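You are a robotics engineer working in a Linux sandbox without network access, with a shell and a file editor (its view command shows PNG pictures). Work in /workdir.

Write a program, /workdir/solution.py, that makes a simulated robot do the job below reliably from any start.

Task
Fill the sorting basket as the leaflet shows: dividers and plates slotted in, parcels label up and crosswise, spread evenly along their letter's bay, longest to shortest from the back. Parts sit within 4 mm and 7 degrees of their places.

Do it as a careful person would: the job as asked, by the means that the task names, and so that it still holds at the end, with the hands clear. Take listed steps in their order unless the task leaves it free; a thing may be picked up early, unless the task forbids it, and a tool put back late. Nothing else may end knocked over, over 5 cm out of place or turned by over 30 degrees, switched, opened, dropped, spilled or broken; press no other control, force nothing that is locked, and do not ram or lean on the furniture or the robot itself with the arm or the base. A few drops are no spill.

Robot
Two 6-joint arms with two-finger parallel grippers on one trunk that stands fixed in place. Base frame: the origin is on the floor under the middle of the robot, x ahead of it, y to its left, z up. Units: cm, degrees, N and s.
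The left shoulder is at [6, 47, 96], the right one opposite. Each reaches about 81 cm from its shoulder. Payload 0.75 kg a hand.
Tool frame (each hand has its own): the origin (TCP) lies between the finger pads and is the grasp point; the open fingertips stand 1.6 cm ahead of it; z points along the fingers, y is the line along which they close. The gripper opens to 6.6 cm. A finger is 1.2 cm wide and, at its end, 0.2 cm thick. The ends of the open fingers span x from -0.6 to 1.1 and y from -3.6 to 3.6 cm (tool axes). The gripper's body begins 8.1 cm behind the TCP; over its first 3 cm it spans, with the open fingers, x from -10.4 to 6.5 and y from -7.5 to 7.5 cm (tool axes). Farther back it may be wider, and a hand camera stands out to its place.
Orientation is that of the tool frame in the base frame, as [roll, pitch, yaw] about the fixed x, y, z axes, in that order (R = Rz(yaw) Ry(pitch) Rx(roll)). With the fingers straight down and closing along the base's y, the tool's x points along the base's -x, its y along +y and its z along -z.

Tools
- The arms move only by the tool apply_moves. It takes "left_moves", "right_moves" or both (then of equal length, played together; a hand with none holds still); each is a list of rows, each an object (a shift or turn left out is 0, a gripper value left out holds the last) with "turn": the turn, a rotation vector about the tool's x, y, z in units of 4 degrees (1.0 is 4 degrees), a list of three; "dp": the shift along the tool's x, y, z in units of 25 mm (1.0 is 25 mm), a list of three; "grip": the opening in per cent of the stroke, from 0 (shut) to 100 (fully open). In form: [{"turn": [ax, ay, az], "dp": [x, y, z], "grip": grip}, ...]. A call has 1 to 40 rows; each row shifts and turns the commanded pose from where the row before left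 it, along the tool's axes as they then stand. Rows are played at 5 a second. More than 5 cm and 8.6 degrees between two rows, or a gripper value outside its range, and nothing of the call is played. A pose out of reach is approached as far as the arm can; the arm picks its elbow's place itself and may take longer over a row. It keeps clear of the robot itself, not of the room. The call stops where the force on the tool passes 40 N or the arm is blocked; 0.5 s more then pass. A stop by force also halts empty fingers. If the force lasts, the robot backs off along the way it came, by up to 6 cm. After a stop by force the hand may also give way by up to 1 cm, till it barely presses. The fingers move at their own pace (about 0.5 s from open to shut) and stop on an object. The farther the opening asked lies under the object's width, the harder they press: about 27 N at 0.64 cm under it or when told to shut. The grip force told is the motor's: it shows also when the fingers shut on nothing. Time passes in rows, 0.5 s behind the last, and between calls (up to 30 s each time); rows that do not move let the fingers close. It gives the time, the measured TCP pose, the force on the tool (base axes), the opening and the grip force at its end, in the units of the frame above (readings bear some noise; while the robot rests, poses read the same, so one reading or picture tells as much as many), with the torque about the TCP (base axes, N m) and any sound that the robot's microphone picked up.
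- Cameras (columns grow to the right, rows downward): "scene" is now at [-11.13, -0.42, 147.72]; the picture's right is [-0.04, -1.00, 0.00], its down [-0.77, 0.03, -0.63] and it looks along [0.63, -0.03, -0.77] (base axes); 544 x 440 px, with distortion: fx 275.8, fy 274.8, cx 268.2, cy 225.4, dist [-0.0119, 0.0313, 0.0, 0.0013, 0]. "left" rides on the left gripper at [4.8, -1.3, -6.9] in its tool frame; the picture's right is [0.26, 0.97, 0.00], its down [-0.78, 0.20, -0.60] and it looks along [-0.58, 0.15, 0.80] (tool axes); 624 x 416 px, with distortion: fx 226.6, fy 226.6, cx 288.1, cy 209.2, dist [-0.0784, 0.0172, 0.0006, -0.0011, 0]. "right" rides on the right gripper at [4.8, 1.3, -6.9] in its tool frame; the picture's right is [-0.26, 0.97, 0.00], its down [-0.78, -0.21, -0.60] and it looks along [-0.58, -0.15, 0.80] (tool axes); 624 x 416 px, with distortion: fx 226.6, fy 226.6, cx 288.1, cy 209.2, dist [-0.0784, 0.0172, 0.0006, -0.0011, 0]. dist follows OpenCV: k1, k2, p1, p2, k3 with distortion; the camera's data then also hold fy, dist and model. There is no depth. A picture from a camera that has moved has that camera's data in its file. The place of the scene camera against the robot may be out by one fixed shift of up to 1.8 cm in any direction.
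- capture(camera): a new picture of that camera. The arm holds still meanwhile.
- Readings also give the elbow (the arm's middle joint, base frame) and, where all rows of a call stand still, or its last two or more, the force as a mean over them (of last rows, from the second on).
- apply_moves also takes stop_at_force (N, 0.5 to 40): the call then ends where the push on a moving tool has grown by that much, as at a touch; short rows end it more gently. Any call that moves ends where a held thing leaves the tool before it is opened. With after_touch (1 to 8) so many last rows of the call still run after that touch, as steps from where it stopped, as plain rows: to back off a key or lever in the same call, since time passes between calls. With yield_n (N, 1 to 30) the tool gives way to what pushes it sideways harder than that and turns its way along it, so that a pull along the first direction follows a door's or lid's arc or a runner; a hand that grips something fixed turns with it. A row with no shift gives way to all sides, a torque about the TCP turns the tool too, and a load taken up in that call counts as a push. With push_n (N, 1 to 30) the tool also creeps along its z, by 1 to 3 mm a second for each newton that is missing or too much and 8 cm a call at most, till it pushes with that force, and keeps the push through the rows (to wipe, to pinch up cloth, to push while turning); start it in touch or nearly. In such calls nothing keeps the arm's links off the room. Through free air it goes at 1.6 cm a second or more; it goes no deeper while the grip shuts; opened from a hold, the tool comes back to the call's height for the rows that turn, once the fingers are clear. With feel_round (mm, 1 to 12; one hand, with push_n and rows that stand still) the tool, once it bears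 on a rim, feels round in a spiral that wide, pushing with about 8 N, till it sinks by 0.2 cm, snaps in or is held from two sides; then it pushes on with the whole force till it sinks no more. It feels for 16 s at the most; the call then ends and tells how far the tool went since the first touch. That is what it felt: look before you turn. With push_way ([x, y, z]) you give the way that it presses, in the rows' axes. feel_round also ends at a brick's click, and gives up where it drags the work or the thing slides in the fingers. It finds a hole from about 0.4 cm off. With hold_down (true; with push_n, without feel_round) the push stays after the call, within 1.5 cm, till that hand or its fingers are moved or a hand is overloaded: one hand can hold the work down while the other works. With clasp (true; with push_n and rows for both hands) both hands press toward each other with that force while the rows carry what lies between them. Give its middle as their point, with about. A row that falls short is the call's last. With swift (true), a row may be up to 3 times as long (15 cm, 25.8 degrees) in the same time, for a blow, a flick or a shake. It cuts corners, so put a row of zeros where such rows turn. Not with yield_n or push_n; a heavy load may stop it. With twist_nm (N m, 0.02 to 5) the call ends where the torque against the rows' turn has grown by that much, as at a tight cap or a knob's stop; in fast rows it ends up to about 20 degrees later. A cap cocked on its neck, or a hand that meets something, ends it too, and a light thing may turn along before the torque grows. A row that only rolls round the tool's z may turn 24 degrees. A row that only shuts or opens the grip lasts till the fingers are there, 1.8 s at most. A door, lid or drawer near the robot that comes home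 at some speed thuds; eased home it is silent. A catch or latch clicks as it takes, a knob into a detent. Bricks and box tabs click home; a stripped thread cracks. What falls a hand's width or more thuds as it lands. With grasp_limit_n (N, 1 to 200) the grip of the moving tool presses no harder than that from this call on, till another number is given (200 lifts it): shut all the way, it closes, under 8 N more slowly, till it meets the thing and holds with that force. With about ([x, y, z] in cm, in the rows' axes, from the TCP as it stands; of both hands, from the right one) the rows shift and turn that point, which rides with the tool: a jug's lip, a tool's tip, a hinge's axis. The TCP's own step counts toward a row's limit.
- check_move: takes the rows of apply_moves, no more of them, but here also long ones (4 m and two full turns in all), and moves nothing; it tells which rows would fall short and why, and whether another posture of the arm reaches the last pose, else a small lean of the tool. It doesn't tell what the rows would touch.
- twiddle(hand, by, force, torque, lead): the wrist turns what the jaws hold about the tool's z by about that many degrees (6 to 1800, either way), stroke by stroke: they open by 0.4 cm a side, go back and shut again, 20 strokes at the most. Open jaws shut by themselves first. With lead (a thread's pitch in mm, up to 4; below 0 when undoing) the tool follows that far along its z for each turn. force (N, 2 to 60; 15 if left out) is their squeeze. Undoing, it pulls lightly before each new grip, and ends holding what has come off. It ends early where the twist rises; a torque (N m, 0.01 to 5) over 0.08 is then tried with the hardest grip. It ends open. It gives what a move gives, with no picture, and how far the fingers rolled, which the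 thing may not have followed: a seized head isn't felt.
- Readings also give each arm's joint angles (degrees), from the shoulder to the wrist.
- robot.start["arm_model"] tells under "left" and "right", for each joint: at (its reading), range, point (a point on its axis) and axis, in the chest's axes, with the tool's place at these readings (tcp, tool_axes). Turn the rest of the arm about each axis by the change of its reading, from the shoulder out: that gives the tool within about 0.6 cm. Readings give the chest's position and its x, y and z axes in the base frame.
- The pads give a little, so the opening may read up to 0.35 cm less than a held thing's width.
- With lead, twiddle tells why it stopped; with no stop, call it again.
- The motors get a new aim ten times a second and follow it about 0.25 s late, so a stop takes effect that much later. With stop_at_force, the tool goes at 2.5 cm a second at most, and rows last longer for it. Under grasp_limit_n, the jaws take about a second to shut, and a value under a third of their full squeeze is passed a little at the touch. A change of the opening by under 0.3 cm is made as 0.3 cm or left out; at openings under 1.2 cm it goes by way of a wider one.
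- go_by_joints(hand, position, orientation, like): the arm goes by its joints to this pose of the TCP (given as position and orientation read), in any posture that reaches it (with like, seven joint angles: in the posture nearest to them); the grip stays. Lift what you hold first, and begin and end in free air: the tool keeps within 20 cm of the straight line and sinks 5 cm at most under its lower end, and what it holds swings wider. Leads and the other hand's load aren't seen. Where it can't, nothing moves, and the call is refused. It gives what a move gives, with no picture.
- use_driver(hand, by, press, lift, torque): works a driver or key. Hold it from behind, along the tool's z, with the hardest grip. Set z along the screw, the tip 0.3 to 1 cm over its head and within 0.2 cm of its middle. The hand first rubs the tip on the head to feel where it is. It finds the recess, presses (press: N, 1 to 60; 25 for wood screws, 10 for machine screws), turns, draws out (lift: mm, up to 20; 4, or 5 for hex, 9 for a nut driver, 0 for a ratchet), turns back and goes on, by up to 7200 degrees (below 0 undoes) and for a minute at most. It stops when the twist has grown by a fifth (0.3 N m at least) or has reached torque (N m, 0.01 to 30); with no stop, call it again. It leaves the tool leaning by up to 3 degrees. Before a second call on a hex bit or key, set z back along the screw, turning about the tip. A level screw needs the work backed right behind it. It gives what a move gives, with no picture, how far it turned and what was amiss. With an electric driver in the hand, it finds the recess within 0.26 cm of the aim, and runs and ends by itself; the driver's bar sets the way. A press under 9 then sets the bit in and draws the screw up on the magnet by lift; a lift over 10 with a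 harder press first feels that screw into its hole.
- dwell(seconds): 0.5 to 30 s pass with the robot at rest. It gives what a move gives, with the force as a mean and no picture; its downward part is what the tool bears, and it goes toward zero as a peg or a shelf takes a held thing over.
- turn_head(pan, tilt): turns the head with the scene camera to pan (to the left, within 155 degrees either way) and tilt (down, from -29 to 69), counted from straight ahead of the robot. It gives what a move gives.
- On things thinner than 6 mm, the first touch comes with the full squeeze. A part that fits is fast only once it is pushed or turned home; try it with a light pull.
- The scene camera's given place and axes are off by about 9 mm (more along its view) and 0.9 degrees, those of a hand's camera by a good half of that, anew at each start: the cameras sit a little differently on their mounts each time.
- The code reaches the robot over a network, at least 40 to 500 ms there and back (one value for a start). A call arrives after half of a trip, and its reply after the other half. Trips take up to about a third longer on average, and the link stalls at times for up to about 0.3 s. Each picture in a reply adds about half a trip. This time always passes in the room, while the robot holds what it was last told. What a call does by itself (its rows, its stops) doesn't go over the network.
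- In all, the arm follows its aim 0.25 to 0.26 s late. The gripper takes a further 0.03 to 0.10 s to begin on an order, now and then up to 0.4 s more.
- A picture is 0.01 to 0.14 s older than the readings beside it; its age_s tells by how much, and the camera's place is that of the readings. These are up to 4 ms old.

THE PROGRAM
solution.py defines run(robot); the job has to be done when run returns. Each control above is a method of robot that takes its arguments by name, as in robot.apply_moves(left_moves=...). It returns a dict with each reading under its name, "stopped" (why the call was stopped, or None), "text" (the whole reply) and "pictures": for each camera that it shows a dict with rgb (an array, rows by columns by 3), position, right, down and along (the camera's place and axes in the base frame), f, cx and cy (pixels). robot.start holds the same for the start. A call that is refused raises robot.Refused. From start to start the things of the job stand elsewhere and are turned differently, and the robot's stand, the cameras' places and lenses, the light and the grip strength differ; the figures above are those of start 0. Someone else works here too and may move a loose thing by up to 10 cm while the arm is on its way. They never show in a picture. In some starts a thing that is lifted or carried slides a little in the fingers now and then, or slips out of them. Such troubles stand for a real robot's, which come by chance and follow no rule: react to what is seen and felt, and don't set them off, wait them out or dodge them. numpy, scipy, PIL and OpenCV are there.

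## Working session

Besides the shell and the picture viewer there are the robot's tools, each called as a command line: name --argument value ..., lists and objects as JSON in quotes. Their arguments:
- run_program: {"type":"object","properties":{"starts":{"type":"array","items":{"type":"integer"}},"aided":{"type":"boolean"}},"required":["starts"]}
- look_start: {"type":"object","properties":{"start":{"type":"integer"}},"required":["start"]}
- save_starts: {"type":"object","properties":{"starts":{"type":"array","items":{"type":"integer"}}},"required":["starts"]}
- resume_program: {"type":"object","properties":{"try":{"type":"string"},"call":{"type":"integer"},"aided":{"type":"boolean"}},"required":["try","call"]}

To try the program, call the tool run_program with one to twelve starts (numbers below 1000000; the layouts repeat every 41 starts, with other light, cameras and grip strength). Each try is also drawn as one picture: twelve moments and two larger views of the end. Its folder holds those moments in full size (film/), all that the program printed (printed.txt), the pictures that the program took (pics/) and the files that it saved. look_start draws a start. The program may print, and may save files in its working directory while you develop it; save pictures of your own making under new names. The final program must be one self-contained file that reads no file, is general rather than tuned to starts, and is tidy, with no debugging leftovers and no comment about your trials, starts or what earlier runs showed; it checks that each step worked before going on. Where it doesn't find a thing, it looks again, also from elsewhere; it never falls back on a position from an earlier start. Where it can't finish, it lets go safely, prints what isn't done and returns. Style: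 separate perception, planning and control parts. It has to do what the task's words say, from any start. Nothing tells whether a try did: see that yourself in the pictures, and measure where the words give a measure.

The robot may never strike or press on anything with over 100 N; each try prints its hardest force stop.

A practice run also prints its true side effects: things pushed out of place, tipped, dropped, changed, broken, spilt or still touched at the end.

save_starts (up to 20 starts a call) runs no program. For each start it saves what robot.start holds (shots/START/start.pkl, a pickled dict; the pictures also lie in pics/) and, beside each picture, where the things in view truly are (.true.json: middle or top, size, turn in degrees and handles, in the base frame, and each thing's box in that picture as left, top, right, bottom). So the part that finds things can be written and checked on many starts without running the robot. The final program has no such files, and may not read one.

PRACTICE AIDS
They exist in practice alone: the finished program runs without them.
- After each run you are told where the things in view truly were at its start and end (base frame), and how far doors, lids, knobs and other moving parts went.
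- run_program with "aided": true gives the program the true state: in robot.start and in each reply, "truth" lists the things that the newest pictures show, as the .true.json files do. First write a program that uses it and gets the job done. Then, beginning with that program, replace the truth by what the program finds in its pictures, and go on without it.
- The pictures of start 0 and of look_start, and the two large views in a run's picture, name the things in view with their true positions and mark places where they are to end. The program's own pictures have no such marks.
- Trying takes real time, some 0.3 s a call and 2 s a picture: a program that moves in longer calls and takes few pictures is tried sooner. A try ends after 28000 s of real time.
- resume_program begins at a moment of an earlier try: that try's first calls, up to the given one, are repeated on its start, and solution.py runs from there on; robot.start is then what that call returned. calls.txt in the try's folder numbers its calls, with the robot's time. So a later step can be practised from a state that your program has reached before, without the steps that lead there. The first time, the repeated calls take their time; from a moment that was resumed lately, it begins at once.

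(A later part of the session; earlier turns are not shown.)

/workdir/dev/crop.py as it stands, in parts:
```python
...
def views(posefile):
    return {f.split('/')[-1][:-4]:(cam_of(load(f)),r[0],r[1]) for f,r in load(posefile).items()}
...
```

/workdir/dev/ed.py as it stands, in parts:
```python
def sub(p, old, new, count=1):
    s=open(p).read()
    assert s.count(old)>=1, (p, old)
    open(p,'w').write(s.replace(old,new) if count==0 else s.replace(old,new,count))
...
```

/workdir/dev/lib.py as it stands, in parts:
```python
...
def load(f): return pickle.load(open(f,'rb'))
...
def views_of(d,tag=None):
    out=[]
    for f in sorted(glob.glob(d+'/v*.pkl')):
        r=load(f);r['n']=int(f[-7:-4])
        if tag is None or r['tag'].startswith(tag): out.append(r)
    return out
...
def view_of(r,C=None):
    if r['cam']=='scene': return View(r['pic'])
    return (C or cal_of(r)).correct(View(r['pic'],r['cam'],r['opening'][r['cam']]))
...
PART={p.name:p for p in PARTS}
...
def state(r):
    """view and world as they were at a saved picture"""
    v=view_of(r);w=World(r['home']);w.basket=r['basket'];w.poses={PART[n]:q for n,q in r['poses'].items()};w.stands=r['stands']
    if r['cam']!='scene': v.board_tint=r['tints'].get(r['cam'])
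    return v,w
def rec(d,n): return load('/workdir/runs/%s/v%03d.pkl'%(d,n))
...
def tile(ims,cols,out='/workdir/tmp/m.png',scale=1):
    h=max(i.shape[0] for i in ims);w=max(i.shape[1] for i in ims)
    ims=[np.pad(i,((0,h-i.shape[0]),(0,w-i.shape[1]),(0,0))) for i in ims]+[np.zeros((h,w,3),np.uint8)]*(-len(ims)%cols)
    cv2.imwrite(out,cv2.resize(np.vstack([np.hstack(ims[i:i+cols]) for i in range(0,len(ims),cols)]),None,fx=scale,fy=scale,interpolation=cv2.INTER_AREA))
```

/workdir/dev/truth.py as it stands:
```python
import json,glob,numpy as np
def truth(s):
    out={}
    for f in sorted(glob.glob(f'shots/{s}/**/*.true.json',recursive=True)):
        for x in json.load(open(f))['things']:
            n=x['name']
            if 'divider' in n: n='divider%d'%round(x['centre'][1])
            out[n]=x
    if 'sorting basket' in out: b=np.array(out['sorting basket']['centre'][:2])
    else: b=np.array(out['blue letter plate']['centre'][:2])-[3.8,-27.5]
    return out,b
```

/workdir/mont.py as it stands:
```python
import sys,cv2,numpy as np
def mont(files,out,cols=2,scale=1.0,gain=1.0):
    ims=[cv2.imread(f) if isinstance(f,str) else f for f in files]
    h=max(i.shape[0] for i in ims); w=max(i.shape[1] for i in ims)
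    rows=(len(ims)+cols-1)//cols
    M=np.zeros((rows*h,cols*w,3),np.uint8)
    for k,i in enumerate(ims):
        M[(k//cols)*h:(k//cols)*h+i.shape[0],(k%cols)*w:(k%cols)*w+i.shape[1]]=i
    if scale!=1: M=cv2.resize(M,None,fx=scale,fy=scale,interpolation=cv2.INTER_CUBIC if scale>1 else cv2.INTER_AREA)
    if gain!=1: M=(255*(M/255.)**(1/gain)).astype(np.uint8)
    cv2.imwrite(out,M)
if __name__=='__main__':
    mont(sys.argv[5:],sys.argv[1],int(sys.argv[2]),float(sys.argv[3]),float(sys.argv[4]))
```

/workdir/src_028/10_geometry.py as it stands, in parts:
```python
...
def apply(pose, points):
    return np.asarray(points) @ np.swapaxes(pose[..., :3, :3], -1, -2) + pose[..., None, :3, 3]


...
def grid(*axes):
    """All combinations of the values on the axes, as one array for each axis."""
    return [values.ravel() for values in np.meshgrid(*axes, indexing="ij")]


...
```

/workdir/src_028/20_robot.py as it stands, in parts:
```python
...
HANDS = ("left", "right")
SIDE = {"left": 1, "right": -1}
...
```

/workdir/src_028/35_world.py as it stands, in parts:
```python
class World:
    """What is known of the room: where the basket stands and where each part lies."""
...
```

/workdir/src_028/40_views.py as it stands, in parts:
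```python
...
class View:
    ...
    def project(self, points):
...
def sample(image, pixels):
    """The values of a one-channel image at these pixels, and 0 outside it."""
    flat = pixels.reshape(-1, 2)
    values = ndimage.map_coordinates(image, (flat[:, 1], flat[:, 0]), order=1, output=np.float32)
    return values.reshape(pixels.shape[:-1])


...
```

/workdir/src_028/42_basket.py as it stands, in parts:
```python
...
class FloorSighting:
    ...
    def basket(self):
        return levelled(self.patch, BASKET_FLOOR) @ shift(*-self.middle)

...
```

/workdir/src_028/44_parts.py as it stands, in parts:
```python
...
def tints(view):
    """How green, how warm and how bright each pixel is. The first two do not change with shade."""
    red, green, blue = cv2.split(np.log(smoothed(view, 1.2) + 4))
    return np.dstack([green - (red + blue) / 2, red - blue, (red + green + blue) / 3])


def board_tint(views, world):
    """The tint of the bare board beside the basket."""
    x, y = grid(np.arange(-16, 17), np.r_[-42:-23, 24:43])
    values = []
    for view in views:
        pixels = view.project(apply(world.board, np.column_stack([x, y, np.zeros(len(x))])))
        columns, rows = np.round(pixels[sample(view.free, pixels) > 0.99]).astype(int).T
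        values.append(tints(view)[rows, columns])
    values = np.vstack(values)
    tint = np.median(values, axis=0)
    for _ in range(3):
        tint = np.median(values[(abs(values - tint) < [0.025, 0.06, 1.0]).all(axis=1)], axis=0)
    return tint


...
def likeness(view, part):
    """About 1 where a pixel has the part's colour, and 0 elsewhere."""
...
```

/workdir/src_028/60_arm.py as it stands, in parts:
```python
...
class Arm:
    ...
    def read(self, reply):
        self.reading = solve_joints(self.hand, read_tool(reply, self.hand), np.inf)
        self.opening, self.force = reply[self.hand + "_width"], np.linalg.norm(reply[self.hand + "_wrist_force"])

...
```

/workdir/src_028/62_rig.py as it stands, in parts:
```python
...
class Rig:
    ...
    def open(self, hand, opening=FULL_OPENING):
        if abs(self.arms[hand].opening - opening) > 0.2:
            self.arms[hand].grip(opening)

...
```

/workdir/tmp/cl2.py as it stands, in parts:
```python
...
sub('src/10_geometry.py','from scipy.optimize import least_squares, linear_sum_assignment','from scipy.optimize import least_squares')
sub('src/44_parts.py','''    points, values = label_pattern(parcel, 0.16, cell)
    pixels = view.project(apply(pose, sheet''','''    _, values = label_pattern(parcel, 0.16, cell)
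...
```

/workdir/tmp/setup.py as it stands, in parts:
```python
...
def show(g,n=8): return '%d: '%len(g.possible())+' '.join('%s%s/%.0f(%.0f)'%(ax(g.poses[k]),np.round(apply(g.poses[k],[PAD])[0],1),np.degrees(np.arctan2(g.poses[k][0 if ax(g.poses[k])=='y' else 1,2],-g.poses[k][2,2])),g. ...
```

```bash
cd /workdir && cat dev/lib.py; cat tmp/sv4.py; cat src/40_views.py
```

```text
import glob,pickle,sys,time
sys.path.insert(0,'/workdir');sys.path.insert(0,'/workdir/dev')
exec(compile(''.join(open(f).read() for f in sorted(glob.glob('/workdir/src/*.py'))),'/workdir/tmp/all.py','exec'))
open('/workdir/tmp/all.py','w').write(''.join(open(f).read() for f in sorted(glob.glob('/workdir/src/*.py'))))
np.set_printoptions(precision=2,suppress=True,linewidth=220)
from mont import mont
from truth import truth
def load(f): return pickle.load(open(f,'rb'))
exec(open('/workdir/dev/aid.py').read())
def views_of(d,tag=None):
    out=[]
    for f in sorted(glob.glob(d+'/v*.pkl')):
        r=load(f);r['n']=int(f[-7:-4])
        if tag is None or r['tag'].startswith(tag): out.append(r)
    return out
def cal_of(r):
    C=Calibration.__new__(Calibration);C.sightings=[];C.baskets=[];C.fingers={}
    C.models={h:ArmModel(h,r['told_mount'][h],e if e.ndim==2 else np.array([e[:6],0*e[:6],0*e[:6],e[6:]])) for h,e in r['errors'].items()}
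    return C
def view_of(r,C=None):
    if r['cam']=='scene': return View(r['pic'])
    return (C or cal_of(r)).correct(View(r['pic'],r['cam'],r['opening'][r['cam']]))
def recal(d):
    """new-style calibration for an old run"""
    A=views_of(d);V=[r for r in A if r['tag']=='cal' and r['cam']!='scene'];last=A[len(V)+1];C=cal_of(last);C.new_basket_place(last['home'])
    for r in V:
        s=sight_floor(view_of(r,C),last['home'],1.5)
        if s and s.lead>4: C.sightings.append((s,0))
    B=C._fit()
    for h in 2*HANDS: B=C.add_fingers(h)
    return C,B
def crop_overlay(v,shapes,centre,half=70,z=4,gain=1.4,lines=()):
    c=np.round(v.project(np.array([centre],float))[0]).astype(int)
    M=np.array([[z,0,(half-c[0])*z],[0,z,(half-c[1])*z]],float)
    im=cv2.warpAffine(v.rgb[...,::-1].copy(),M,(2*half*z,2*half*z),flags=cv2.INTER_CUBIC);im=(255*(im/255.)**(1/gain)).astype(np.uint8)
    for pts,col in shapes:
        p=v.project(outline_samples(v,pts,120)[0])@M[:,:2].T+M[:,2];cv2.polylines(im,[np.round(p).astype(np.int32)],True,col,1,cv2.LINE_AA)
    for pts,col in lines:
        for p in v.project(pts)@M[:,:2].T+M[:,2]: cv2.circle(im,tuple(np.round(p).astype(int)),1,col,-1)
    return im
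PART={p.name:p for p in PARTS}
def held_of(r):
    for h in HANDS:
        if r['held'][h]: n,g,w=r['held'][h];return h,PART[n],r['tools'][h]@inverse(g)
def state(r):
    """view and world as they were at a saved picture"""
    v=view_of(r);w=World(r['home']);w.basket=r['basket'];w.poses={PART[n]:q for n,q in r['poses'].items()};w.stands=r['stands']
    if r['cam']!='scene': v.board_tint=r['tints'].get(r['cam'])
    return v,w
def rec(d,n): return load('/workdir/runs/%s/v%03d.pkl'%(d,n))
def overlay(v,w,gain=1.3,extra=()):
    im=(255*(v.rgb[...,::-1]/255.)**(1/gain)).astype(np.uint8).copy()
    for p,q in list(w.poses.items())+list(extra):
        if (apply(inverse(v.pose),apply(q,shape_of(p)))[:,2]>1).all():
            cv2.polylines(im,[np.round(v.project(outline_samples(v,apply(q,shape_of(p)),120)[0])).astype(np.int32)],True,(0,255,255),1,cv2.LINE_AA)
    return im
def tile(ims,cols,out='/workdir/tmp/m.png',scale=1):
    h=max(i.shape[0] for i in ims);w=max(i.shape[1] for i in ims)
    ims=[np.pad(i,((0,h-i.shape[0]),(0,w-i.shape[1]),(0,0))) for i in ims]+[np.zeros((h,w,3),np.uint8)]*(-len(ims)%cols)
    cv2.imwrite(out,cv2.resize(np.vstack([np.hstack(ims[i:i+cols]) for i in range(0,len(ims),cols)]),None,fx=scale,fy=scale,interpolation=cv2.INTER_AREA))
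exec(open('/workdir/tmp/sv.py').read().split('if __name__')[0])
for d in sys.argv[1:]:
    w,zones,T=survey_of('/workdir/runs/'+d);t0=time.time();find_parts(zones,PARTS,w);w.sort_dividers();out=[]
    for p in PARTS:
        if p not in w.poses: out.append(p.name+' MISSING');continue
        if p not in T: continue
        e=(T[p]-w.poses[p])[:2,3];y=wrap(yaw_of(T[p])-yaw_of(w.poses[p]),180)
        if p.kind=='divider' or np.linalg.norm(e)>.25 or abs(y)>2.5: out.append('%s %s %.1f'%(p.name[:7],e,y))
    print(d,'%.0fs'%(time.time()-t0),out,flush=True)
# ======================================================================================================================
# Perception: pictures and outlines
# ======================================================================================================================

class View:
    """A picture together with the pose of the camera that took it."""

    def __init__(self, picture, hand=None, opening=0.0):
        self.rgb = np.asarray(picture["rgb"])
        self.focal = np.array([picture["f"], picture.get("fy", picture["f"])])
        self.middle = np.array([picture["cx"], picture["cy"]])
        self.lens = np.asarray(picture.get("dist", np.zeros(5)), float)
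        axes = Rotation.from_matrix(np.column_stack([picture["right"], picture["down"], picture["along"]]))
        self.told_pose = self.pose = make_pose(axes.as_matrix(), picture["position"])
        self.hand, self.opening = hand, opening
        self.tool = self.joints = None
        self.board_tint = None  # how the board looks to this camera
        self.free = np.ones(self.rgb.shape[:2], np.uint8)

    def __hash__(self):
        return id(self.rgb)

    def __eq__(self, view):
        """Views of one picture share what is computed from its pixels."""
        return self.rgb is view.rgb

    @property
    def matrix(self):
        return np.array([[self.focal[0], 0, self.middle[0]], [0, self.focal[1], self.middle[1]], [0, 0, 1]])

    def flatten(self, points):
        """Where points of the room fall in an ideal camera of focal length 1."""
        local = apply(inverse(self.pose), points)
        return local[..., :2] / np.maximum(local[..., 2:], 1e-3)

    def project(self, points):
        x, y = np.moveaxis(np.clip(self.flatten(points), -5, 5), -1, 0)
        k1, k2, p1, p2, k3 = self.lens
        r2 = np.minimum(x * x + y * y, 4.0)
        gain = 1 + r2 * (k1 + r2 * (k2 + r2 * k3))
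        bent = np.stack([x * gain + 2 * p1 * x * y + p2 * (r2 + 2 * x * x),
                         y * gain + 2 * p2 * x * y + p1 * (r2 + 2 * y * y)], axis=-1)
        return bent * self.focal + self.middle

    def on_level(self, pixels, z):
        """Where the rays through these pixels meet a level plane."""
        flat = cv2.undistortPointsIter(np.asarray(pixels, float).reshape(-1, 1, 2), self.matrix, self.lens, None, None,
                                       (cv2.TERM_CRITERIA_COUNT, 20, 0))[:, 0]
        rays = np.column_stack([flat, np.ones(len(flat))]) @ self.pose[:3, :3].T
        return self.pose[:3, 3] + rays * ((z - self.pose[2, 3]) / np.minimum(rays[:, 2], -1e-3))[:, None]

    def cover(self, points, margin=0):
        """The pixels that the hull of these points covers."""
        mask = np.zeros(self.free.shape, np.uint8)
        ahead = points[apply(inverse(self.pose), points)[:, 2] > 0.3]
        if len(ahead) > 2:
            hull = cv2.convexHull(np.round(self.project(ahead) * 8).astype(np.int32))
            cv2.fillConvexPoly(mask, hull, 1, shift=3)
            if margin:
                cv2.polylines(mask, [hull], True, 1, thickness=2 * margin, shift=3)
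        return mask

    def mask_fingers(self):
        self.free = self.unmasked().past_fingers(self.tool, self.opening, margin=5).free

    def without(self, pixels):
        view = copy.copy(self)
        view.free = self.free * (pixels == 0)
        return view

    def past_fingers(self, tool, opening, margin):
        """This view without the pixels that the fingers of a tool cover."""
        fingers = np.split(apply(tool, finger_points(opening)), 2)
        return self.without(sum(self.cover(finger, margin) for finger in fingers))

    def unmasked(self):
        view = copy.copy(self)
        view.free = np.ones_like(self.free)
        return view

    def down_to(self, level, relief):
        """This view without the pixels whose rays meet something known before they come down to a level."""
        height, width = self.free.shape
        ends = self.on_level(np.column_stack(grid(np.arange(1, height, 3), np.arange(1, width, 3))[::-1]), level)
        shares = np.arange(0.05, 13, 0.35)[:, None, None] / max(self.pose[2, 3] - level, 1.0)
        rays = ends + shares.clip(0, 1) * (self.pose[:3, 3] - ends)
        hidden = (relief.at(rays) >= rays[..., 2]).any(axis=0).reshape((height + 1) // 3, -1).astype(np.uint8)
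        return self.without(cv2.resize(hidden, (width, height), interpolation=cv2.INTER_NEAREST))


def sample(image, pixels):
    """The values of a one-channel image at these pixels, and 0 outside it."""
    flat = pixels.reshape(-1, 2)
    values = ndimage.map_coordinates(image, (flat[:, 1], flat[:, 0]), order=1, output=np.float32)
    return values.reshape(pixels.shape[:-1])


@functools.lru_cache(maxsize=4)
def smoothed(view, sigma):
    return cv2.GaussianBlur(view.rgb.astype(np.float32), (0, 0), sigma)


def redness(view, sigma=0.8):
    """About 1 on the basket and 0 on everything else."""
    red, green, blue = cv2.split(smoothed(view, sigma))
    return np.clip(((red - green) / (red + green + 8) - 0.12) / 0.16, 0, 1) * (blue < red)


def outline_samples(view, points, count):
    """Points of the room that lie evenly round the outline of a hull, with the outward directions in the picture."""
    flat = view.flatten(points)
    order = cv2.convexHull((flat * 1000).astype(np.float32), returnPoints=False)[:, 0]
    order = np.r_[order, order[0]]
    along = np.r_[0, np.cumsum(np.linalg.norm(np.diff(flat[order], axis=0), axis=1) + 1e-9)]
    stations = (np.arange(count) + 0.5) / count * along[-1]
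    here, ahead = (np.column_stack([np.interp(stations + lead, along, axis) for axis in points[order].T])
                   for lead in (0, along[-1] * 1e-4))
    tangent = unit(view.project(ahead) - view.project(here) + 1e-12)
    return here, np.column_stack([tangent[:, 1], -tangent[:, 0]])


def find_edges(view, evidence, points, reach, count):
    """Looks across a hull's outline for the step in the evidence. Gives points, normals, edge pixels and contrasts."""
    here, normals = outline_samples(view, points, count)
    pixels = view.project(here)
    scale = view.focal[0] / np.linalg.norm(here - view.pose[:3, 3], axis=1)
    offsets = np.maximum(reach * scale, 3.0)[:, None] * np.linspace(-1, 1, 25)
    lines = pixels[:, None] + offsets[..., None] * normals[:, None]
    seen = sample(view.free, lines) > 0.99
    values = np.where(seen, sample(evidence, lines) - 0.5, 0)
    step = np.argmax(np.cumsum(values, axis=1) - 0.002 * abs(np.arange(25) - 12), axis=1).clip(0, 23)
    rows, inside = np.arange(count), np.arange(25) <= step[:, None]
    before, after = values[rows, step], values[rows, step + 1]
    share = np.clip(before / np.maximum(before - after, 1e-6), 0, 1)
    found = offsets[rows, step] + share * (offsets[:, 1] - offsets[:, 0])
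    contrast = np.minimum((values * inside).sum(1) / (step + 1), -(values * ~inside).sum(1) / (24 - step)) * 2
    visible = seen[:, 8:17].all(axis=1)
    contrast = np.where(seen[rows, step] & seen[rows, step + 1] & (step > 0) & (step < 23), contrast.clip(0, 1), 0)
    return here[visible], normals[visible], (pixels + found[:, None] * normals)[visible], contrast[visible]


@dataclass
class Fit:
    pose: np.ndarray
    score: float  # 1 for a perfect match
    seen: float  # the share that is visible


def refine(misfit, pose, doubt, frame, stages):
    """Moves a pose until its misfit is least, stage by stage. Gives the pose and the last gaps and weights.

    The doubt tells how far it may plausibly shift along and turn about the axes of the frame. For a stack of poses the
    misfit gives the gaps of each, in units beyond which a gap is an outlier, and the weights of the gaps.
    """
    centre = make_pose(frame[:3, :3], pose[:3, 3])
    doubt, change = np.asarray(doubt, float), np.zeros(6)
    nudge = np.diag(np.minimum(1.0, np.repeat([0.02, 0.3], 3) / doubt))

    def moved(vector):
        return centre @ from_vector(vector * doubt) @ inverse(centre) @ pose

    for stage in stages:
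        gaps, weights = misfit(np.array([moved(change + vector) for vector in (np.zeros(6), *nudge)]), stage)
        slope, step = (gaps[0] - gaps[1:]).T / np.diag(nudge), np.zeros(6)
        for _ in range(4):
            robust = weights / (1 + (gaps[0] - slope @ step) ** 2)
            step = np.linalg.solve((slope.T * robust) @ slope + np.eye(6), (slope.T * robust) @ gaps[0] - change)
        change = change + step
    return moved(change), gaps[0] - slope @ step, weights


def fit_outline(views, evidences, shape, pose, doubt, reaches=(1.0, 0.6, 0.4, 0.3, 0.3), frame=np.eye(4), count=60,
                lowest=0.0):
    """Moves a convex shape until its outline, from the lowest level up, lies on the evidence's edges in all views."""
    def misfit(poses, reach):
        gaps, weights = [], []
        for view, evidence in zip(views, evidences):
            found = find_edges(view, evidence, apply(poses[0], shape), reach, count)
            here, normals, edges, contrast = (each[found[0][:, 2] > lowest] for each in found)
            size = np.linalg.norm(here - view.pose[:3, 3], axis=1) / view.focal[0]
            gap = ((edges - view.project(apply(poses @ inverse(poses[0]), here))) * normals).sum(axis=-1) * size
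            gaps.append(gap / (0.4 * reach))
            weights.append(contrast * (0.2 * reach) ** 2 / (0.12 ** 2 + size ** 2))
        return np.hstack(gaps), np.concatenate(weights)

    pose, gaps, weights = refine(misfit, pose, doubt, frame, reaches)
    whole = sum((outline_samples(view, apply(pose, shape), count)[0][:, 2] > lowest).sum() for view in views)
    on_edge = (weights > 0) * np.exp(-(gaps * 0.4 * reaches[-1] / 0.2) ** 2)
    return Fit(pose, on_edge.mean() if len(gaps) else 0.0, len(gaps) / max(whole, 1))
```

```bash
cd /workdir && cat tmp/sv.py; cat > tmp/a1.py <<'EOF'
exec(open('/workdir/dev/lib.py').read())
A=[r for r in views_of('/workdir/runs/028_start41','survey')][:6]
last=rec('028_start41',27)
ims=[]
for r in A[:6]:
    if r['cam']=='scene': continue
    v,w=state(r);v.board_tint=last['tints'][r['cam']]
    print(r['n'],r['cam'],v.board_tint)
    if len(ims)<6:
        ims+=[v.rgb[...,::-1].copy(),cv2.cvtColor((255*likeness(v,PART['long parcel'])).astype(np.uint8),cv2.COLOR_GRAY2BGR)]
tile(ims,2)
EOF
python3 tmp/a1.py
```

```text
exec(open('/workdir/dev/lib.py').read())
def survey_of(d):
    R=[r for r in views_of(d,'survey')];r0=R[-1];w=World(r0['home']);zones=[]
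    T={}
    for r in views_of(d)[:len(R)+16]:
        for t in r['truth'] or []: T[(t['name'],round(t['centre'][1]/3) if 'divider' in t['name'] else 0)]=t
    s=int(d.split('start')[1]);b=truth(s%41 if s>=40 else s)[1];G=gauge(r0['home'],b);tw=true_world(T.values(),b)
    for hand in HANDS[::-1]:
        V=[view_of(r) for r in R if r['cam']==hand];t=board_tint(V,w)
        for v in V: v.board_tint=t
        zones.append(Zone(V,(w.board@shift(0,34*SIDE[hand]))[:3,3],26.0))
    return w,zones,{p:G@q for p,q in tw.poses.items()}
if __name__=='__main__':
  for d in sys.argv[1:]:
    w,zones,T=survey_of('/workdir/runs/'+d);z=zones[0];relief=Relief(w)
    bare=Zone([v.down_to(BASKET_FLOOR+.6,relief) for v in z.views],z.centre,z.radius)
    print(d,z.views[0].board_tint)
    for p in DIVIDERS[:1]+PLATES:
        sp=spot_shapes(bare,p,np.eye(4),w,3);out=[]
        for q in sp:
            f=fit_shape(z.views,p,q,relief);e=min([(T[k]-f.pose)[:2,3] for k in T if k.kind==p.kind and (k is p or p.kind=='divider')],key=np.linalg.norm)
            out.append('%s s%.2f v%.2f'%(e,f.score,f.seen))
        tr=[fit_shape(z.views,p,T[k],relief) for k in T if k.kind==p.kind and (k is p or p.kind=='divider')]
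        print('  ',p.name,out,'TRUE',['%.2f %.2f'%(f.score,f.seen) for f in tr])
15 right [ 0.09 -0.07  4.27]
16 right [ 0.09 -0.07  4.27]
17 right [ 0.09 -0.07  4.27]
18 right [ 0.09 -0.07  4.27]
19 right [ 0.09 -0.07  4.27]
20 left [ 0.   -0.04  4.61]
```

View /workdir/tmp/m.png

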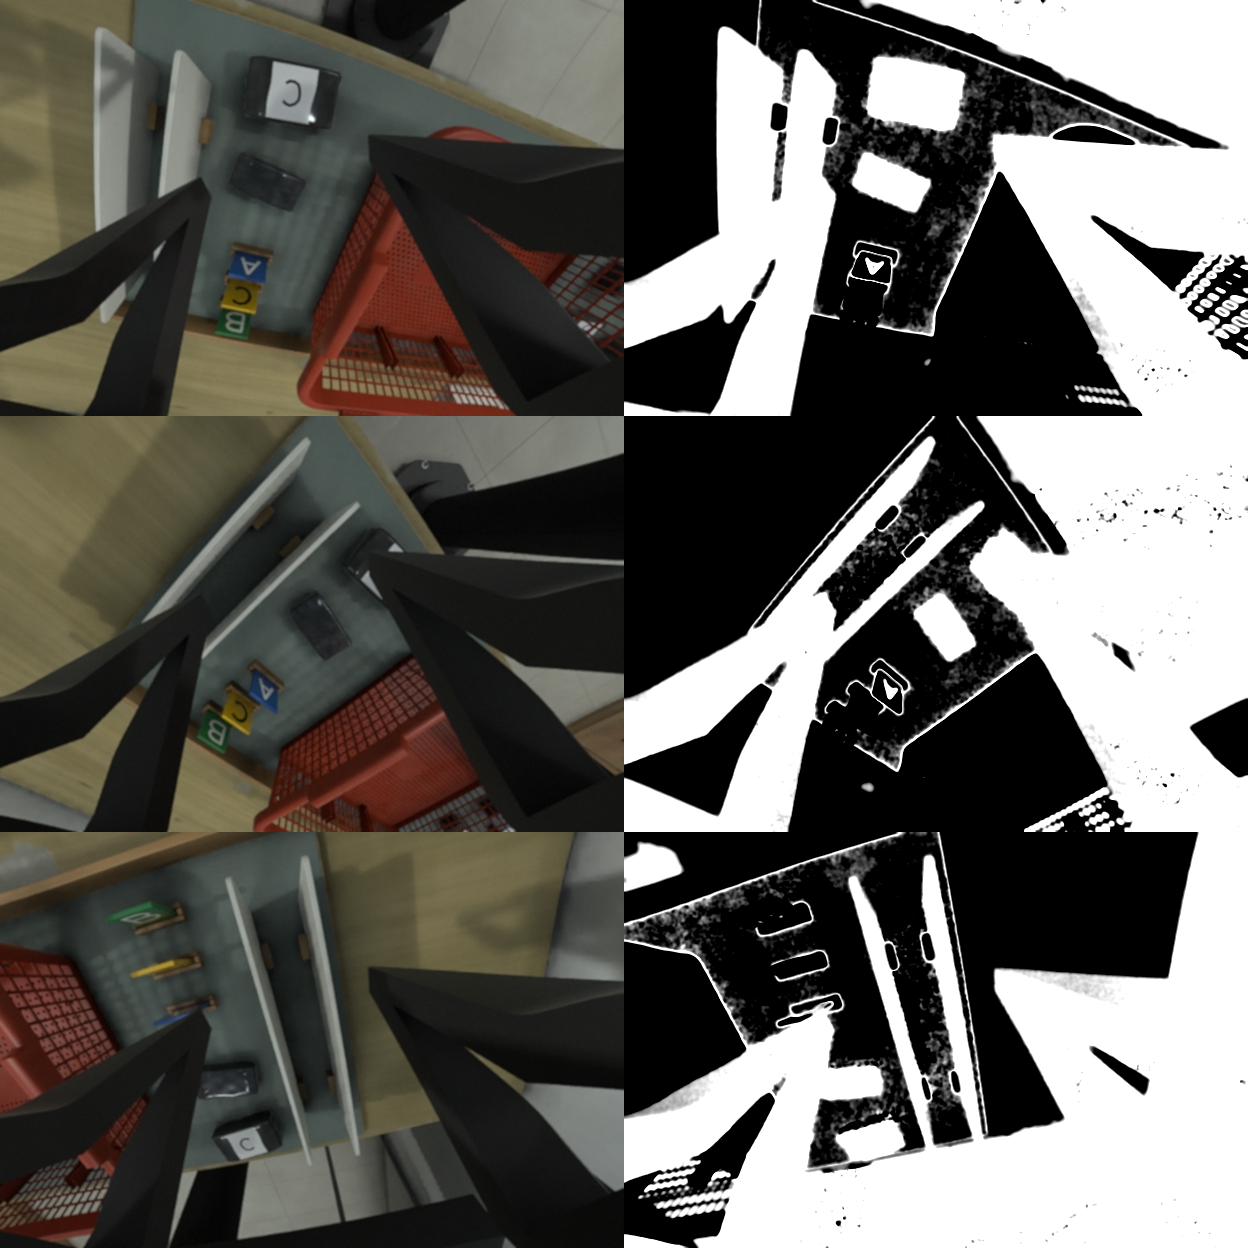

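```bash
cd /workdir && cat > tmp/a1.py <<'EOF'
exec(open('/workdir/dev/lib.py').read())
A=[r for r in views_of('/workdir/runs/028_start41','survey') if r['cam']=='left']
last=rec('028_start41',27)
ims=[]
for r in A[:6]:
    v,w=state(r);v.board_tint=last['tints'][r['cam']]
    x, y = grid(np.arange(-16, 17), np.r_[-42:-23, 24:43])
    px=v.project(apply(w.board, np.column_stack([x, y, np.zeros(len(x))])))
    px=np.round(px[sample(v.free,px)>.99]).astype(int);t=tints(v)[px[:,1],px[:,0]]
    print(r['n'],r['cam'],len(px),np.median(t,0),np.histogram(t[:,0],np.arange(-.1,.16,.02))[0])
    im=v.rgb[...,::-1].copy()
    for p in px: im[p[1],p[0]]=(0,0,255)
    ims+=[im]
tile(ims,2)
EOF
python3 tmp/a1.py
```

```text
20 left 530 [ 0.03 -0.06  4.3 ] [  3   8   3   2  44  53  40  78 178   4   0   0]
21 left 1095 [-0.04  0.21  4.39] [ 83 112 108  47  47  88  63  70 241   1   0   0]
22 left 874 [ 0.   -0.05  4.49] [ 57  75  80  17  36  68  27 125 254   3   0   0]
23 left 448 [ 0.06 -0.07  4.39] [  0   0   0   0  47  56  19  87 217   2   0   0]
24 left 847 [ 0.   -0.04  4.33] [ 24  38  46  35  95  78  34 103 234   3   0   1]
25 left 516 [ 0.06 -0.07  4.57] [  0   0   0   0  36  67  30 131 251   1   0   0]
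```

View /workdir/tmp/m.png

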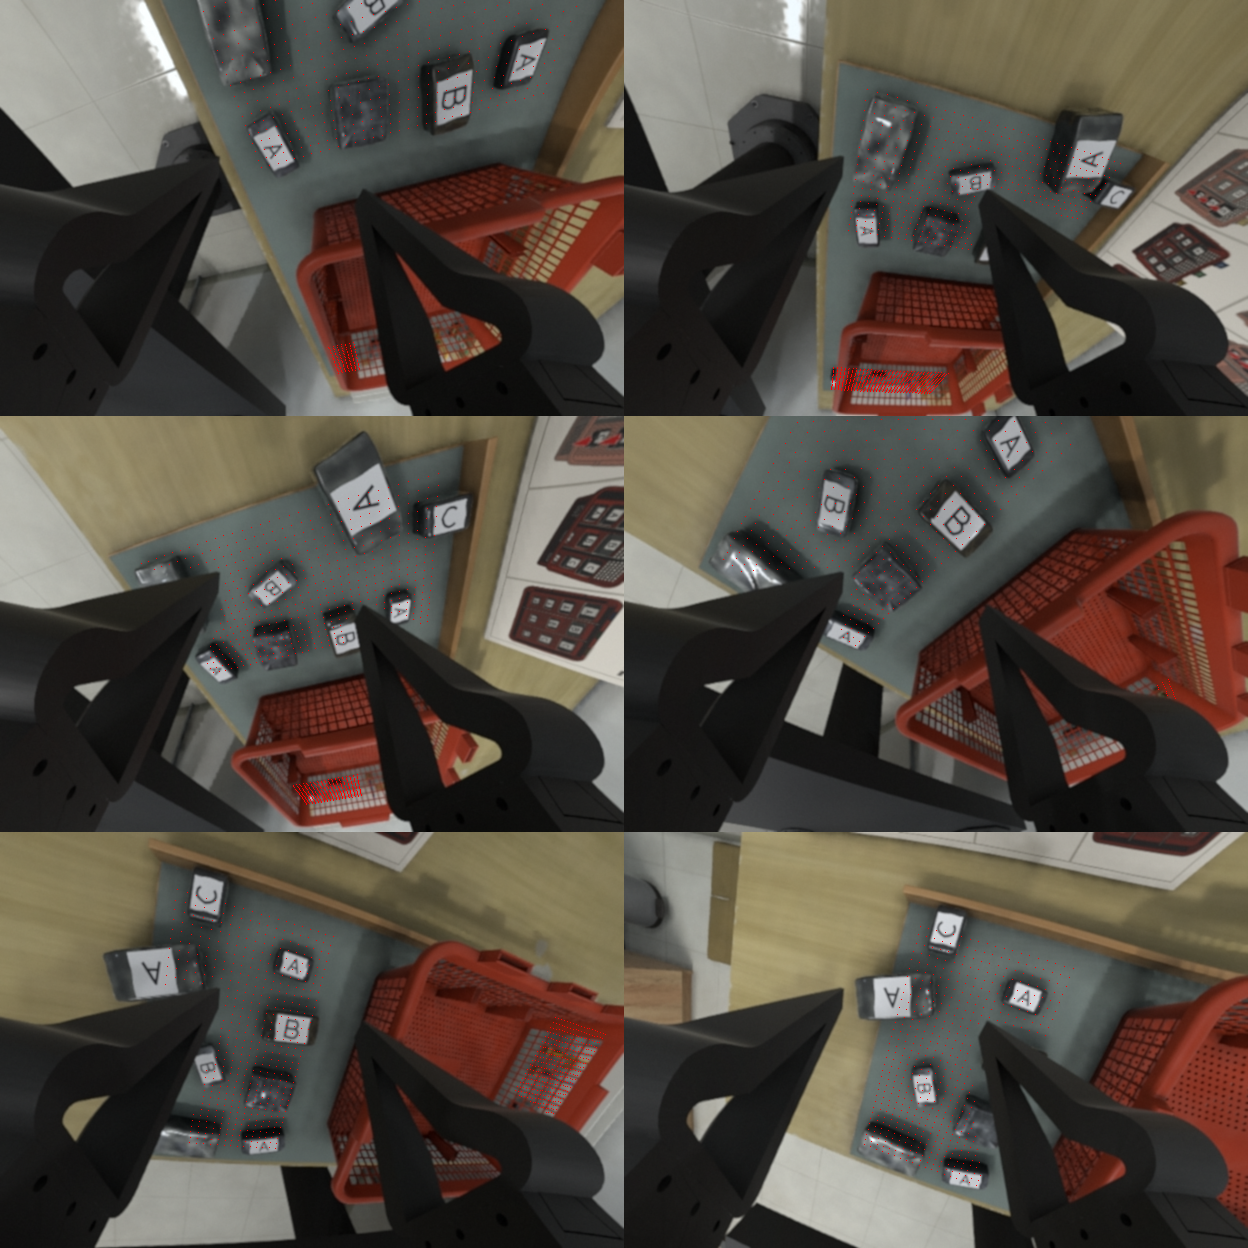

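```bash
cd /workdir && cat > tmp/cl3.py <<'EOF'
import sys
sys.path.insert(0,'dev')
from ed import sub
sub('src/44_parts.py','''    """The tint of the bare board beside the basket."""
    x, y = grid(np.arange(-16, 17), np.r_[-42:-23, 24:43])
''','''    """The tint of the bare board: the most common one on the side of the basket that a hand's views show."""
    x, y = grid(np.arange(-16, 17), SIDE[views[0].hand] * np.arange(24, 43))
''')
sub('src/44_parts.py','''    values = np.vstack(values)
    tint = np.median(values, axis=0)
    for _ in range(3):
''','''    values = np.vstack(values)
    hues = values[:, :2] / [0.015, 0.04]
    tint = values[np.argmax(cKDTree(hues).query_ball_point(hues, 1.0, return_length=True))]
    for _ in range(3):
''')
EOF
python3 tmp/cl3.py
cat > tmp/a2.py <<'EOF'
exec(open('/workdir/dev/lib.py').read())
for d in sorted(glob.glob('/workdir/runs/02[0-8]_*')):
    R=[load(f) for f in sorted(glob.glob(d+'/v0[0-4]*.pkl'))]
    S=[r for r in R if r['tag']=='survey']
    if not S: continue
    w=World(S[-1]['home']);out=[]
    for hand in HANDS:
        V=[view_of(r) for r in S if r['cam']==hand];t=board_tint(V,w)
        old=[r['tints'][hand] for r in R if hand in r.get('tints',{})]
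        x, y = grid(np.arange(-16, 17), SIDE[hand] * np.arange(24, 43));vals=[]
        for v in V:
            px=v.project(apply(w.board, np.column_stack([x, y, np.zeros(len(x))])))
            px=np.round(px[sample(v.free,px)>.99]).astype(int);vals.append(tints(v)[px[:,1],px[:,0]])
        vals=np.vstack(vals);h=vals[:,:2]/[.015,.04];n=cKDTree(h).query_ball_point(h,1.,return_length=True)
        far=np.linalg.norm(h-t[:2]/[.015,.04],axis=1)>2.5
        out.append('%s d%s n %d/%d/%d'%(np.array2string(t,precision=3),np.array2string(t-old[0],precision=3) if old else '',n.max(),n[far].max(),len(n)))
    print(d[14:],*out,flush=True)
EOF
python3 tmp/a2.py
```

```text
023_start10 [0.066 0.021 4.099] d[-0.  0.  0.] n 1482/528/2488 [0.076 0.052 4.163] d[0. 0. 0.] n 1029/611/2250
023_start12 [ 0.064 -0.15   4.494] d[ 0.    -0.    -0.001] n 1880/577/2983 [ 0.068 -0.131  4.378] d[ 0. -0. -0.] n 1082/428/2340
023_start26 [ 0.06  -0.073  4.258] d[0. 0. 0.] n 1719/517/2865 [ 0.075 -0.088  4.193] d[ 0. -0.  0.] n 1039/332/2346
023_start4 [0.063 0.026 4.486] d[0. 0. 0.] n 1750/495/2700 [ 0.076 -0.02   4.16 ] d[ 0.    -0.    -0.001] n 1048/211/2136
024_start1 [0.043 0.039 4.477] d[0. 0. 0.] n 1504/555/2511 [ 0.065 -0.007  4.152] d[ 0.    -0.    -0.001] n 1121/499/2425
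024_start13 [0.048 0.153 4.312] d[ 0. -0. -0.] n 1859/576/3017 [ 0.083 -0.042  4.282] d[ 0.    -0.    -0.001] n 760/271/1788
024_start16 [0.105 0.011 4.211] d[0. 0. 0.] n 1327/400/2359 [0.084 0.049 4.   ] d[0. 0. 0.] n 1279/302/2353
024_start21 [0.043 0.112 4.412] d[ 0. -0. -0.] n 1976/577/2970 [ 0.078 -0.033  4.306] d[0. 0. 0.] n 1094/475/2221
024_start3 [0.043 0.049 4.47 ] d[0. 0. 0.] n 1704/577/2713 [ 0.068 -0.04   4.323] d[0. 0. 0.] n 1025/407/2227
024_start5 [ 0.053 -0.095  4.265] d n 1309/366/2365 [ 0.057 -0.103  4.198] d[0. 0. 0.] n 961/293/2347
024_start8 [ 0.052 -0.02   4.429] d n 1508/530/2415 [ 0.045 -0.005  4.301] d[ 0. -0.  0.] n 993/437/2401
024_start9 [ 0.06  -0.035  4.23 ] d[0. 0. 0.] n 1741/482/2716 [ 0.088 -0.117  4.172] d[ 0. -0.  0.] n 1087/355/2334
025_start1 [0.043 0.039 4.473] d[ 0. -0. -0.] n 1504/569/2514 [ 0.064 -0.007  4.154] d[ 0.    -0.    -0.001] n 1120/507/2422
025_start11 [ 0.062 -0.002  4.369] d[0. 0. 0.] n 1522/454/2457 [ 0.075 -0.058  4.266] d[0. 0. 0.] n 976/328/2359
025_start14 [0.048 0.005 4.393] d[0. 0. 0.] n 1679/538/2804 [ 0.059 -0.027  4.247] d[-0.  0.  0.] n 1113/411/2402
025_start21 [0.043 0.112 4.412] d[ 0. -0.  0.] n 1968/597/2968 [ 0.078 -0.033  4.31 ] d[0. 0. 0.] n 1097/472/2233
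025_start5 [ 0.053 -0.095  4.274] d[ 0. -0.  0.] n 1318/380/2361 [ 0.057 -0.102  4.244] d[0. 0. 0.] n 968/304/2354
025_start8 [ 0.052 -0.019  4.44 ] d[0. 0. 0.] n 1509/554/2428 [ 0.044 -0.005  4.257] d[ 0.    -0.     0.001] n 991/444/2398
026_start17 [ 0.041 -0.076  4.378] d[0. 0. 0.] n 1538/542/2552 [ 0.055 -0.127  4.372] d[ 0.  0. -0.] n 1080/355/2374
026_start23 [ 0.068 -0.077  4.58 ] d[0. 0. 0.] n 1606/568/2535 [0.059 0.02  4.398] d[ 0. -0.  0.] n 1154/490/2380
026_start27 [ 0.053 -0.057  4.423] d[0. 0. 0.] n 1559/592/2612 [ 0.063 -0.079  4.221] d[0. 0. 0.] n 1149/354/2369
026_start29 [ 0.073 -0.033  4.21 ] d[0. 0. 0.] n 1336/424/2749 [0.075 0.006 4.19 ] d[0. 0. 0.] n 1406/379/2587
026_start34 [ 0.047 -0.051  4.439] d[0.    0.    0.001] n 1755/669/2970 [ 0.056 -0.046  4.339] d[0. 0. 0.] n 895/284/1838
026_start6 [ 0.071 -0.087  4.233] d[0. 0. 0.] n 1494/446/2406 [ 0.043 -0.235  4.208] d[0. 0. 0.] n 1105/424/2389
027_start17 [ 0.042 -0.076  4.377] d[0. 0. 0.] n 1532/538/2566 [ 0.055 -0.127  4.361] d[ 0. -0.  0.] n 1078/336/2384
027_start22 [ 0.048 -0.043  4.36 ] d[0. 0. 0.] n 1399/468/2384 [ 0.05  -0.044  4.286] d[0. 0. 0.] n 1217/577/2672
027_start27 [ 0.053 -0.056  4.432] d[0. 0. 0.] n 1555/596/2612 [ 0.063 -0.079  4.219] d[0. 0. 0.] n 1162/342/2374
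027_start34 [ 0.047 -0.051  4.454] d[0. 0. 0.] n 1746/667/2966 [ 0.056 -0.046  4.296] d[ 0. -0.  0.] n 903/284/1846
027_start35 [ 0.063 -0.03   4.334] d[0. 0. 0.] n 1554/413/2464 [ 0.055 -0.105  4.244] d[0. 0. 0.] n 1132/422/2331
027_start6 [ 0.07  -0.086  4.306] d[0. 0. 0.] n 1492/460/2407 [ 0.042 -0.235  4.177] d[ 0. -0. -0.] n 1085/428/2398
028_start41 [ 0.062 -0.071  4.412] d[ 0.059 -0.028 -0.193] n 1824/538/2805 [ 0.086 -0.067  4.266] d[0. 0. 0.] n 1170/318/2369
028_start45 [0.042 0.046 4.357] d[0. 0. 0.] n 1604/482/2461 [ 0.059 -0.012  4.171] d[0. 0. 0.] n 1290/460/2495
028_start48 [ 0.077 -0.033  4.192] d[0. 0. 0.] n 1466/502/2524 [ 0.086 -0.077  4.147] d[ 0. -0. -0.] n 1119/345/2348
028_start51 [ 0.084 -0.177  4.553] d[0. 0. 0.] n 1601/366/2610 [ 0.069 -0.069  4.291] d[0. 0. 0.] n 1296/379/2482
028_start63 [ 0.058 -0.167  4.483] d[0. 0. 0.] n 1532/475/2460 [ 0.052 -0.111  4.377] d[0. 0. 0.] n 1354/592/2655
028_start70 [ 0.055 -0.004  4.186] d[0. 0. 0.] n 1507/494/2522 [ 0.07  -0.02   4.331] d[ 0. -0. -0.] n 1355/405/2451
```

```bash
cd /workdir && grep -n "plate B" runs/028_start51/log.txt | head -3; sed -n '/^plate B/,/^thick/p' runs/028_start51/log.txt | cut -c1-220 | head -120
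```

```text
72:plate B t=707 real 771 call 288 v75
82:  v86 RESULT plate B +0 [ 23.49  14.44 -11.27   0.42] truth-est [-0.1   0.03  0.07] yaw -0 tilt 6 (est tilt 0)
83:  EXC Trouble('the plate B sticks')
plate B t=707 real 771 call 288 v75
slide to [-16.93  -4.28] t=707 real 783 call 288 v75
    basket [-0.11 -0.01 -0.04] [-14.76  -4.47] -0.16
    basket [0.03 0.1  0.01] [-14.73  -4.36] -0.15
    both [-0.07  0.05  0.33] at [-16.02  -3.97   0.06] lead [[-0.4, -0.1, 0.1], [-0.2, 0.0, 0.5]] [1.43, 1.41]
    both [ 0.05 -0.    0.01] at [-16.61  -3.99  -0.11] lead [[-0.5, -0.2, 0.1], [-0.2, -0.0, 0.5]] [1.43, 1.41]
    both [ 0.   -0.    0.06] at [-16.85  -3.99   0.  ] lead [[-0.5, -0.2, 0.1], [-0.2, -0.1, 0.5]] [1.43, 1.41]
  RELOCATE t=766 real 835 call 318 v83
 pick right axis x pad [-0.   0.   1.5] lean 60 tip 0 at [ 69.96 -20.48  78.55]
  v85 confirm moved 0.16 0 truth-est [-0.02  0.02 -0.05] yaw -0 tilt 0 (est tilt 0)
  v86 RESULT plate B +0 [ 23.49  14.44 -11.27   0.42] truth-est [-0.1   0.03  0.07] yaw -0 tilt 6 (est tilt 0)
  EXC Trouble('the plate B sticks')
  TROUBLE t=810 real 863 call 337 v87 NoneType: None

  RELOCATE t=814 real 865 call 338 v87
 pick right axis x pad [-0.   0.   1.5] lean 60 tip 0 at [ 69.63 -20.39  78.53]
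  v89 confirm moved 0.14 0 truth-est [0.04 0.03 0.08] yaw -0 tilt 6 (est tilt 0)
  v90 RESULT plate B +0 [ 23.5   14.36 -11.27   0.42] truth-est [ 0.28 -0.04 -0.03] yaw -0 tilt 0 (est tilt 0)
  EXC Trouble('the plate B sticks')
  TROUBLE t=852 real 892 call 356 v91 NoneType: None

  RELOCATE t=857 real 894 call 357 v91
 pick right axis x pad [-0.   0.   1.5] lean 60 tip 0 at [ 69.56 -20.41  78.53]
  v93 confirm moved 0.05 0 truth-est [ 0.24 -0.03 -0.03] yaw -0 tilt 0 (est tilt 0)
  v94 RESULT plate B +0 [ 23.49  14.27 -11.28   0.44] truth-est [ 0.1  -0.05  0.08] yaw -0 tilt 7 (est tilt 0)
  EXC Trouble('the plate B sticks')
  TROUBLE t=896 real 919 call 376 v95 NoneType: None

  RELOCATE t=900 real 921 call 377 v95
 pick right axis x pad [-0.   0.   1.5] lean 60 tip 0 at [ 69.44 -20.41  78.52]
  v97 confirm moved 0.08 0 truth-est [ 0.18 -0.05  0.09] yaw -0 tilt 7 (est tilt 0)
 put right axis x pad [0.   0.06 1.47] lean 60 tip 0 at [54.81  2.86 89.8 ]
  v98 grip unseen truth-est [ 0.27 -0.06 -0.02] yaw -1 tilt 6 (est tilt 0)
    basket unseen [-16.87  -4.31] -0.07
  tilt 16
  v99 offer moved 0.28 7 truth-est [-0.03 -0.06 -0.03] yaw -1 tilt 17 (est tilt 18)
    sinks 1 True [0.12 0.05 0.12] F [-0.6  0.2  1.3] w 3.87
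    sinks 4 True [0.13 0.12 0.25] F [-2.6 -5.8 -0.3] w 3.87
    sinks 1 False [0.28 0.15 0.85] F [-7.  -8.7  3.7] w 3.87
  v100 offer moved 0.12 1 truth-est [-0.01 -0.01 -0.04] yaw -2 tilt 6 (est tilt 7)
    basket [ 0.42 -0.02  0.4 ] [-16.44  -4.29] 0.27
    sinks 1 True [ 0.03 -0.02  0.15] F [-0.5  1.3  2.2] w 3.87
    sinks 4 True [0.13 0.06 0.43] F [-0.5 -2.   3.8] w 3.87
    sinks 1 False [-0.08  0.18  1.08] F [-5.5 -6.3  6.8] w 3.87
  v101 offer moved 0.05 1 truth-est [ 0.07 -0.04 -0.09] yaw -1 tilt 6 (est tilt 8)
    basket [0.27 0.14 0.01] [-16.17  -4.14] 0.29
    sinks 1 True [0.13 0.1  0.13] F [ 0.7 -0.1  3. ] w 3.87
    sinks 4 True [ 0.19 -0.01  0.43] F [-4.2 -7.1  2.9] w 3.87
    sinks 1 False [-0.02  0.22  1.07] F [-6.8 -7.5  5.7] w 3.87
  v102 offer unseen truth-est [ 0.2  -0.04 -0.02] yaw -1 tilt 6 (est tilt 8)
    basket [ 0.47  0.25 -0.05] [-15.7   -3.88] 0.23
  EXC Trouble('the plate B has turned in the fingers')
  TROUBLE t=1012 real 1037 call 427 v103 NoneType: None

  RELOCATE t=1017 real 1041 call 429 v103
  EXC Trouble('no place to set the plate B down')
  TROUBLE t=1037 real 1061 call 435 v105 NoneType: None

  RELOCATE t=1039 real 1062 call 436 v105
  EXC Trouble('no place to set the plate B down')
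  TROUBLE t=1049 real 1073 call 440 v107 NoneType: None

  RELOCATE t=1051 real 1074 call 441 v107
  EXC Trouble('no place to set the plate B down')
  TROUBLE t=1061 real 1085 call 445 v109 NoneType: None

  RELOCATE t=1063 real 1086 call 446 v109
  EXC Trouble('no place to set the plate B down')
  TROUBLE t=1073 real 1096 call 450 v111 NoneType: None

  RELOCATE t=1075 real 1098 call 451 v111
slide to [-12.97  -2.21] t=1105 real 1124 call 459 v113
    basket [-0.01  0.   -0.02] [-15.69  -3.91] 0.30
    basket [0.05 0.09 0.02] [-15.65  -3.82] 0.32
    both [-0.04  0.12  0.7 ] at [-14.    -2.27   0.61] lead [[0.2, 0.4, -0.4], [0.2, 0.2, -0.1]] [1.43, 1.41]
    both [-0.01 -0.03 -0.05] at [-13.35  -1.84   0.28] lead [[0.3, 0.3, -0.4], [0.2, 0.1, -0.1]] [1.43, 1.41]
  RELOCATE t=1151 real 1161 call 486 v119
thick parcel t=1214 real 1197 call 505 v127
plate B t=1983 real 1817 call 844 v210
  SEARCH plate B [ 30.75 -46.14  78.46] t=1983 real 1817 call 844 v210
  STOP 857 stopped in row 13 (right hand): the arm was blocked (hand on something outside); the commanded pose is now the measured one
  EXC Trouble('a move was stopped: stopped in row 13 (right hand): the arm was blocked (hand on something outside); the commanded pose is now the measured one')
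  TROUBLE t=2020 real 1841 call 857 v215 NoneType: None

  RELOCATE t=2020 real 1841 call 857 v215
  SEARCH plate B [ 30.75 -46.14  78.46] t=2031 real 1848 call 861 v217
  STOP 873 stopped in row 13 (right hand): the arm was blocked (hand on something outside); the commanded pose is now the measured one
  EXC Trouble('a move was stopped: stopped in row 13 (right hand): the arm was blocked (hand on something outside); the commanded pose is now the measured one')
  TROUBLE t=2063 real 1867 call 873 v222 NoneType: None

  RELOCATE t=2063 real 1867 call 873 v222
  SEARCH plate B [ 30.75 -46.14  78.46] t=2074 real 1874 call 877 v224
  STOP 883 stopped in row 12 (right hand): the arm was blocked; the commanded pose is now the measured one
  EXC Trouble('a move was stopped: stopped in row 12 (right hand): the arm was blocked; the commanded pose is now the measured one')
  TROUBLE t=2092 real 1883 call 883 v226 NoneType: None

  RELOCATE t=2092 real 1883 call 883 v226
  SEARCH plate B [ 30.75 -46.14  78.46] t=2100 real 1889 call 887 v228
  STOP 893 stopped in row 13 (right hand): the arm was blocked; the commanded pose is now the measured one
  EXC Trouble('a move was stopped: stopped in row 13 (right hand): the arm was blocked; the commanded pose is now the measured one')
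  TROUBLE t=2118 real 1899 call 893 v230 NoneType: None

  RELOCATE t=2118 real 1899 call 893 v230
  SEARCH plate B [ 30.75 -46.14  78.46] t=2127 real 1905 call 897 v232
  STOP 903 stopped in row 13 (right hand): the arm was blocked; the commanded pose is now the measured one
  EXC Trouble('a move was stopped: stopped in row 13 (right hand): the arm was blocked; the commanded pose is now the measured one')
  TROUBLE t=2145 real 1915 call 903 v234 NoneType: None

  RELOCATE t=2145 real 1915 call 903 v234
review t=2154 real 1921 call 907 v236
  RELOCATE t=2154 real 1921 call 907 v236
  v237 RESULT left divider +0 [0. 0. 0. 0.] truth-est [  0.48 -11.22  -0.  ] yaw -0 tilt 0 (est tilt 0)
  v237 RESULT right divider +0 [0. 0. 0. 0.] truth-est [ 0.26 -0.08 -0.  ] yaw -0 tilt 0 (est tilt 0)
  v238 RESULT plate A +1 [0. 0. 0. 0.] truth-est [-0.01  0.02  0.  ] yaw -0 tilt 0 (est tilt 0)
  v239 RESULT plate C +1 [0. 0. 0. 0.] truth-est [ 0.05 -0.    0.  ] yaw -0 tilt 0 (est tilt 0)
  v239 RESULT thick parcel +0 [-0.19 -0.01 -0.   -0.35] truth-est [ 0.05 -0.02  0.  ] yaw 0 tilt 0 (est tilt 0)
  v240 RESULT flat parcel +1 [-0.08 -0.13  0.    0.05] truth-est [ 0.03 -0.01 -0.05] yaw -0 tilt 0 (est tilt 0)
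  v241 RESULT tiny parcel +1 [-0.15  0.06  0.02 -1.68] truth-est [ 0.02 -0.02 -0.02] yaw -1 tilt 0 (est tilt 0)
  v241 RESULT roll parcel +0 [ 0.08 -0.07  0.    0.3 ] truth-est [ 0.07 -0.01 -0.  ] yaw 1 tilt 0 (est tilt 0)
  v241 RESULT long parcel +0 [-0.04 -0.01  0.   -0.28] truth-est [-0.02 -0.   -0.  ] yaw 0 tilt 0 (est tilt 0)
```

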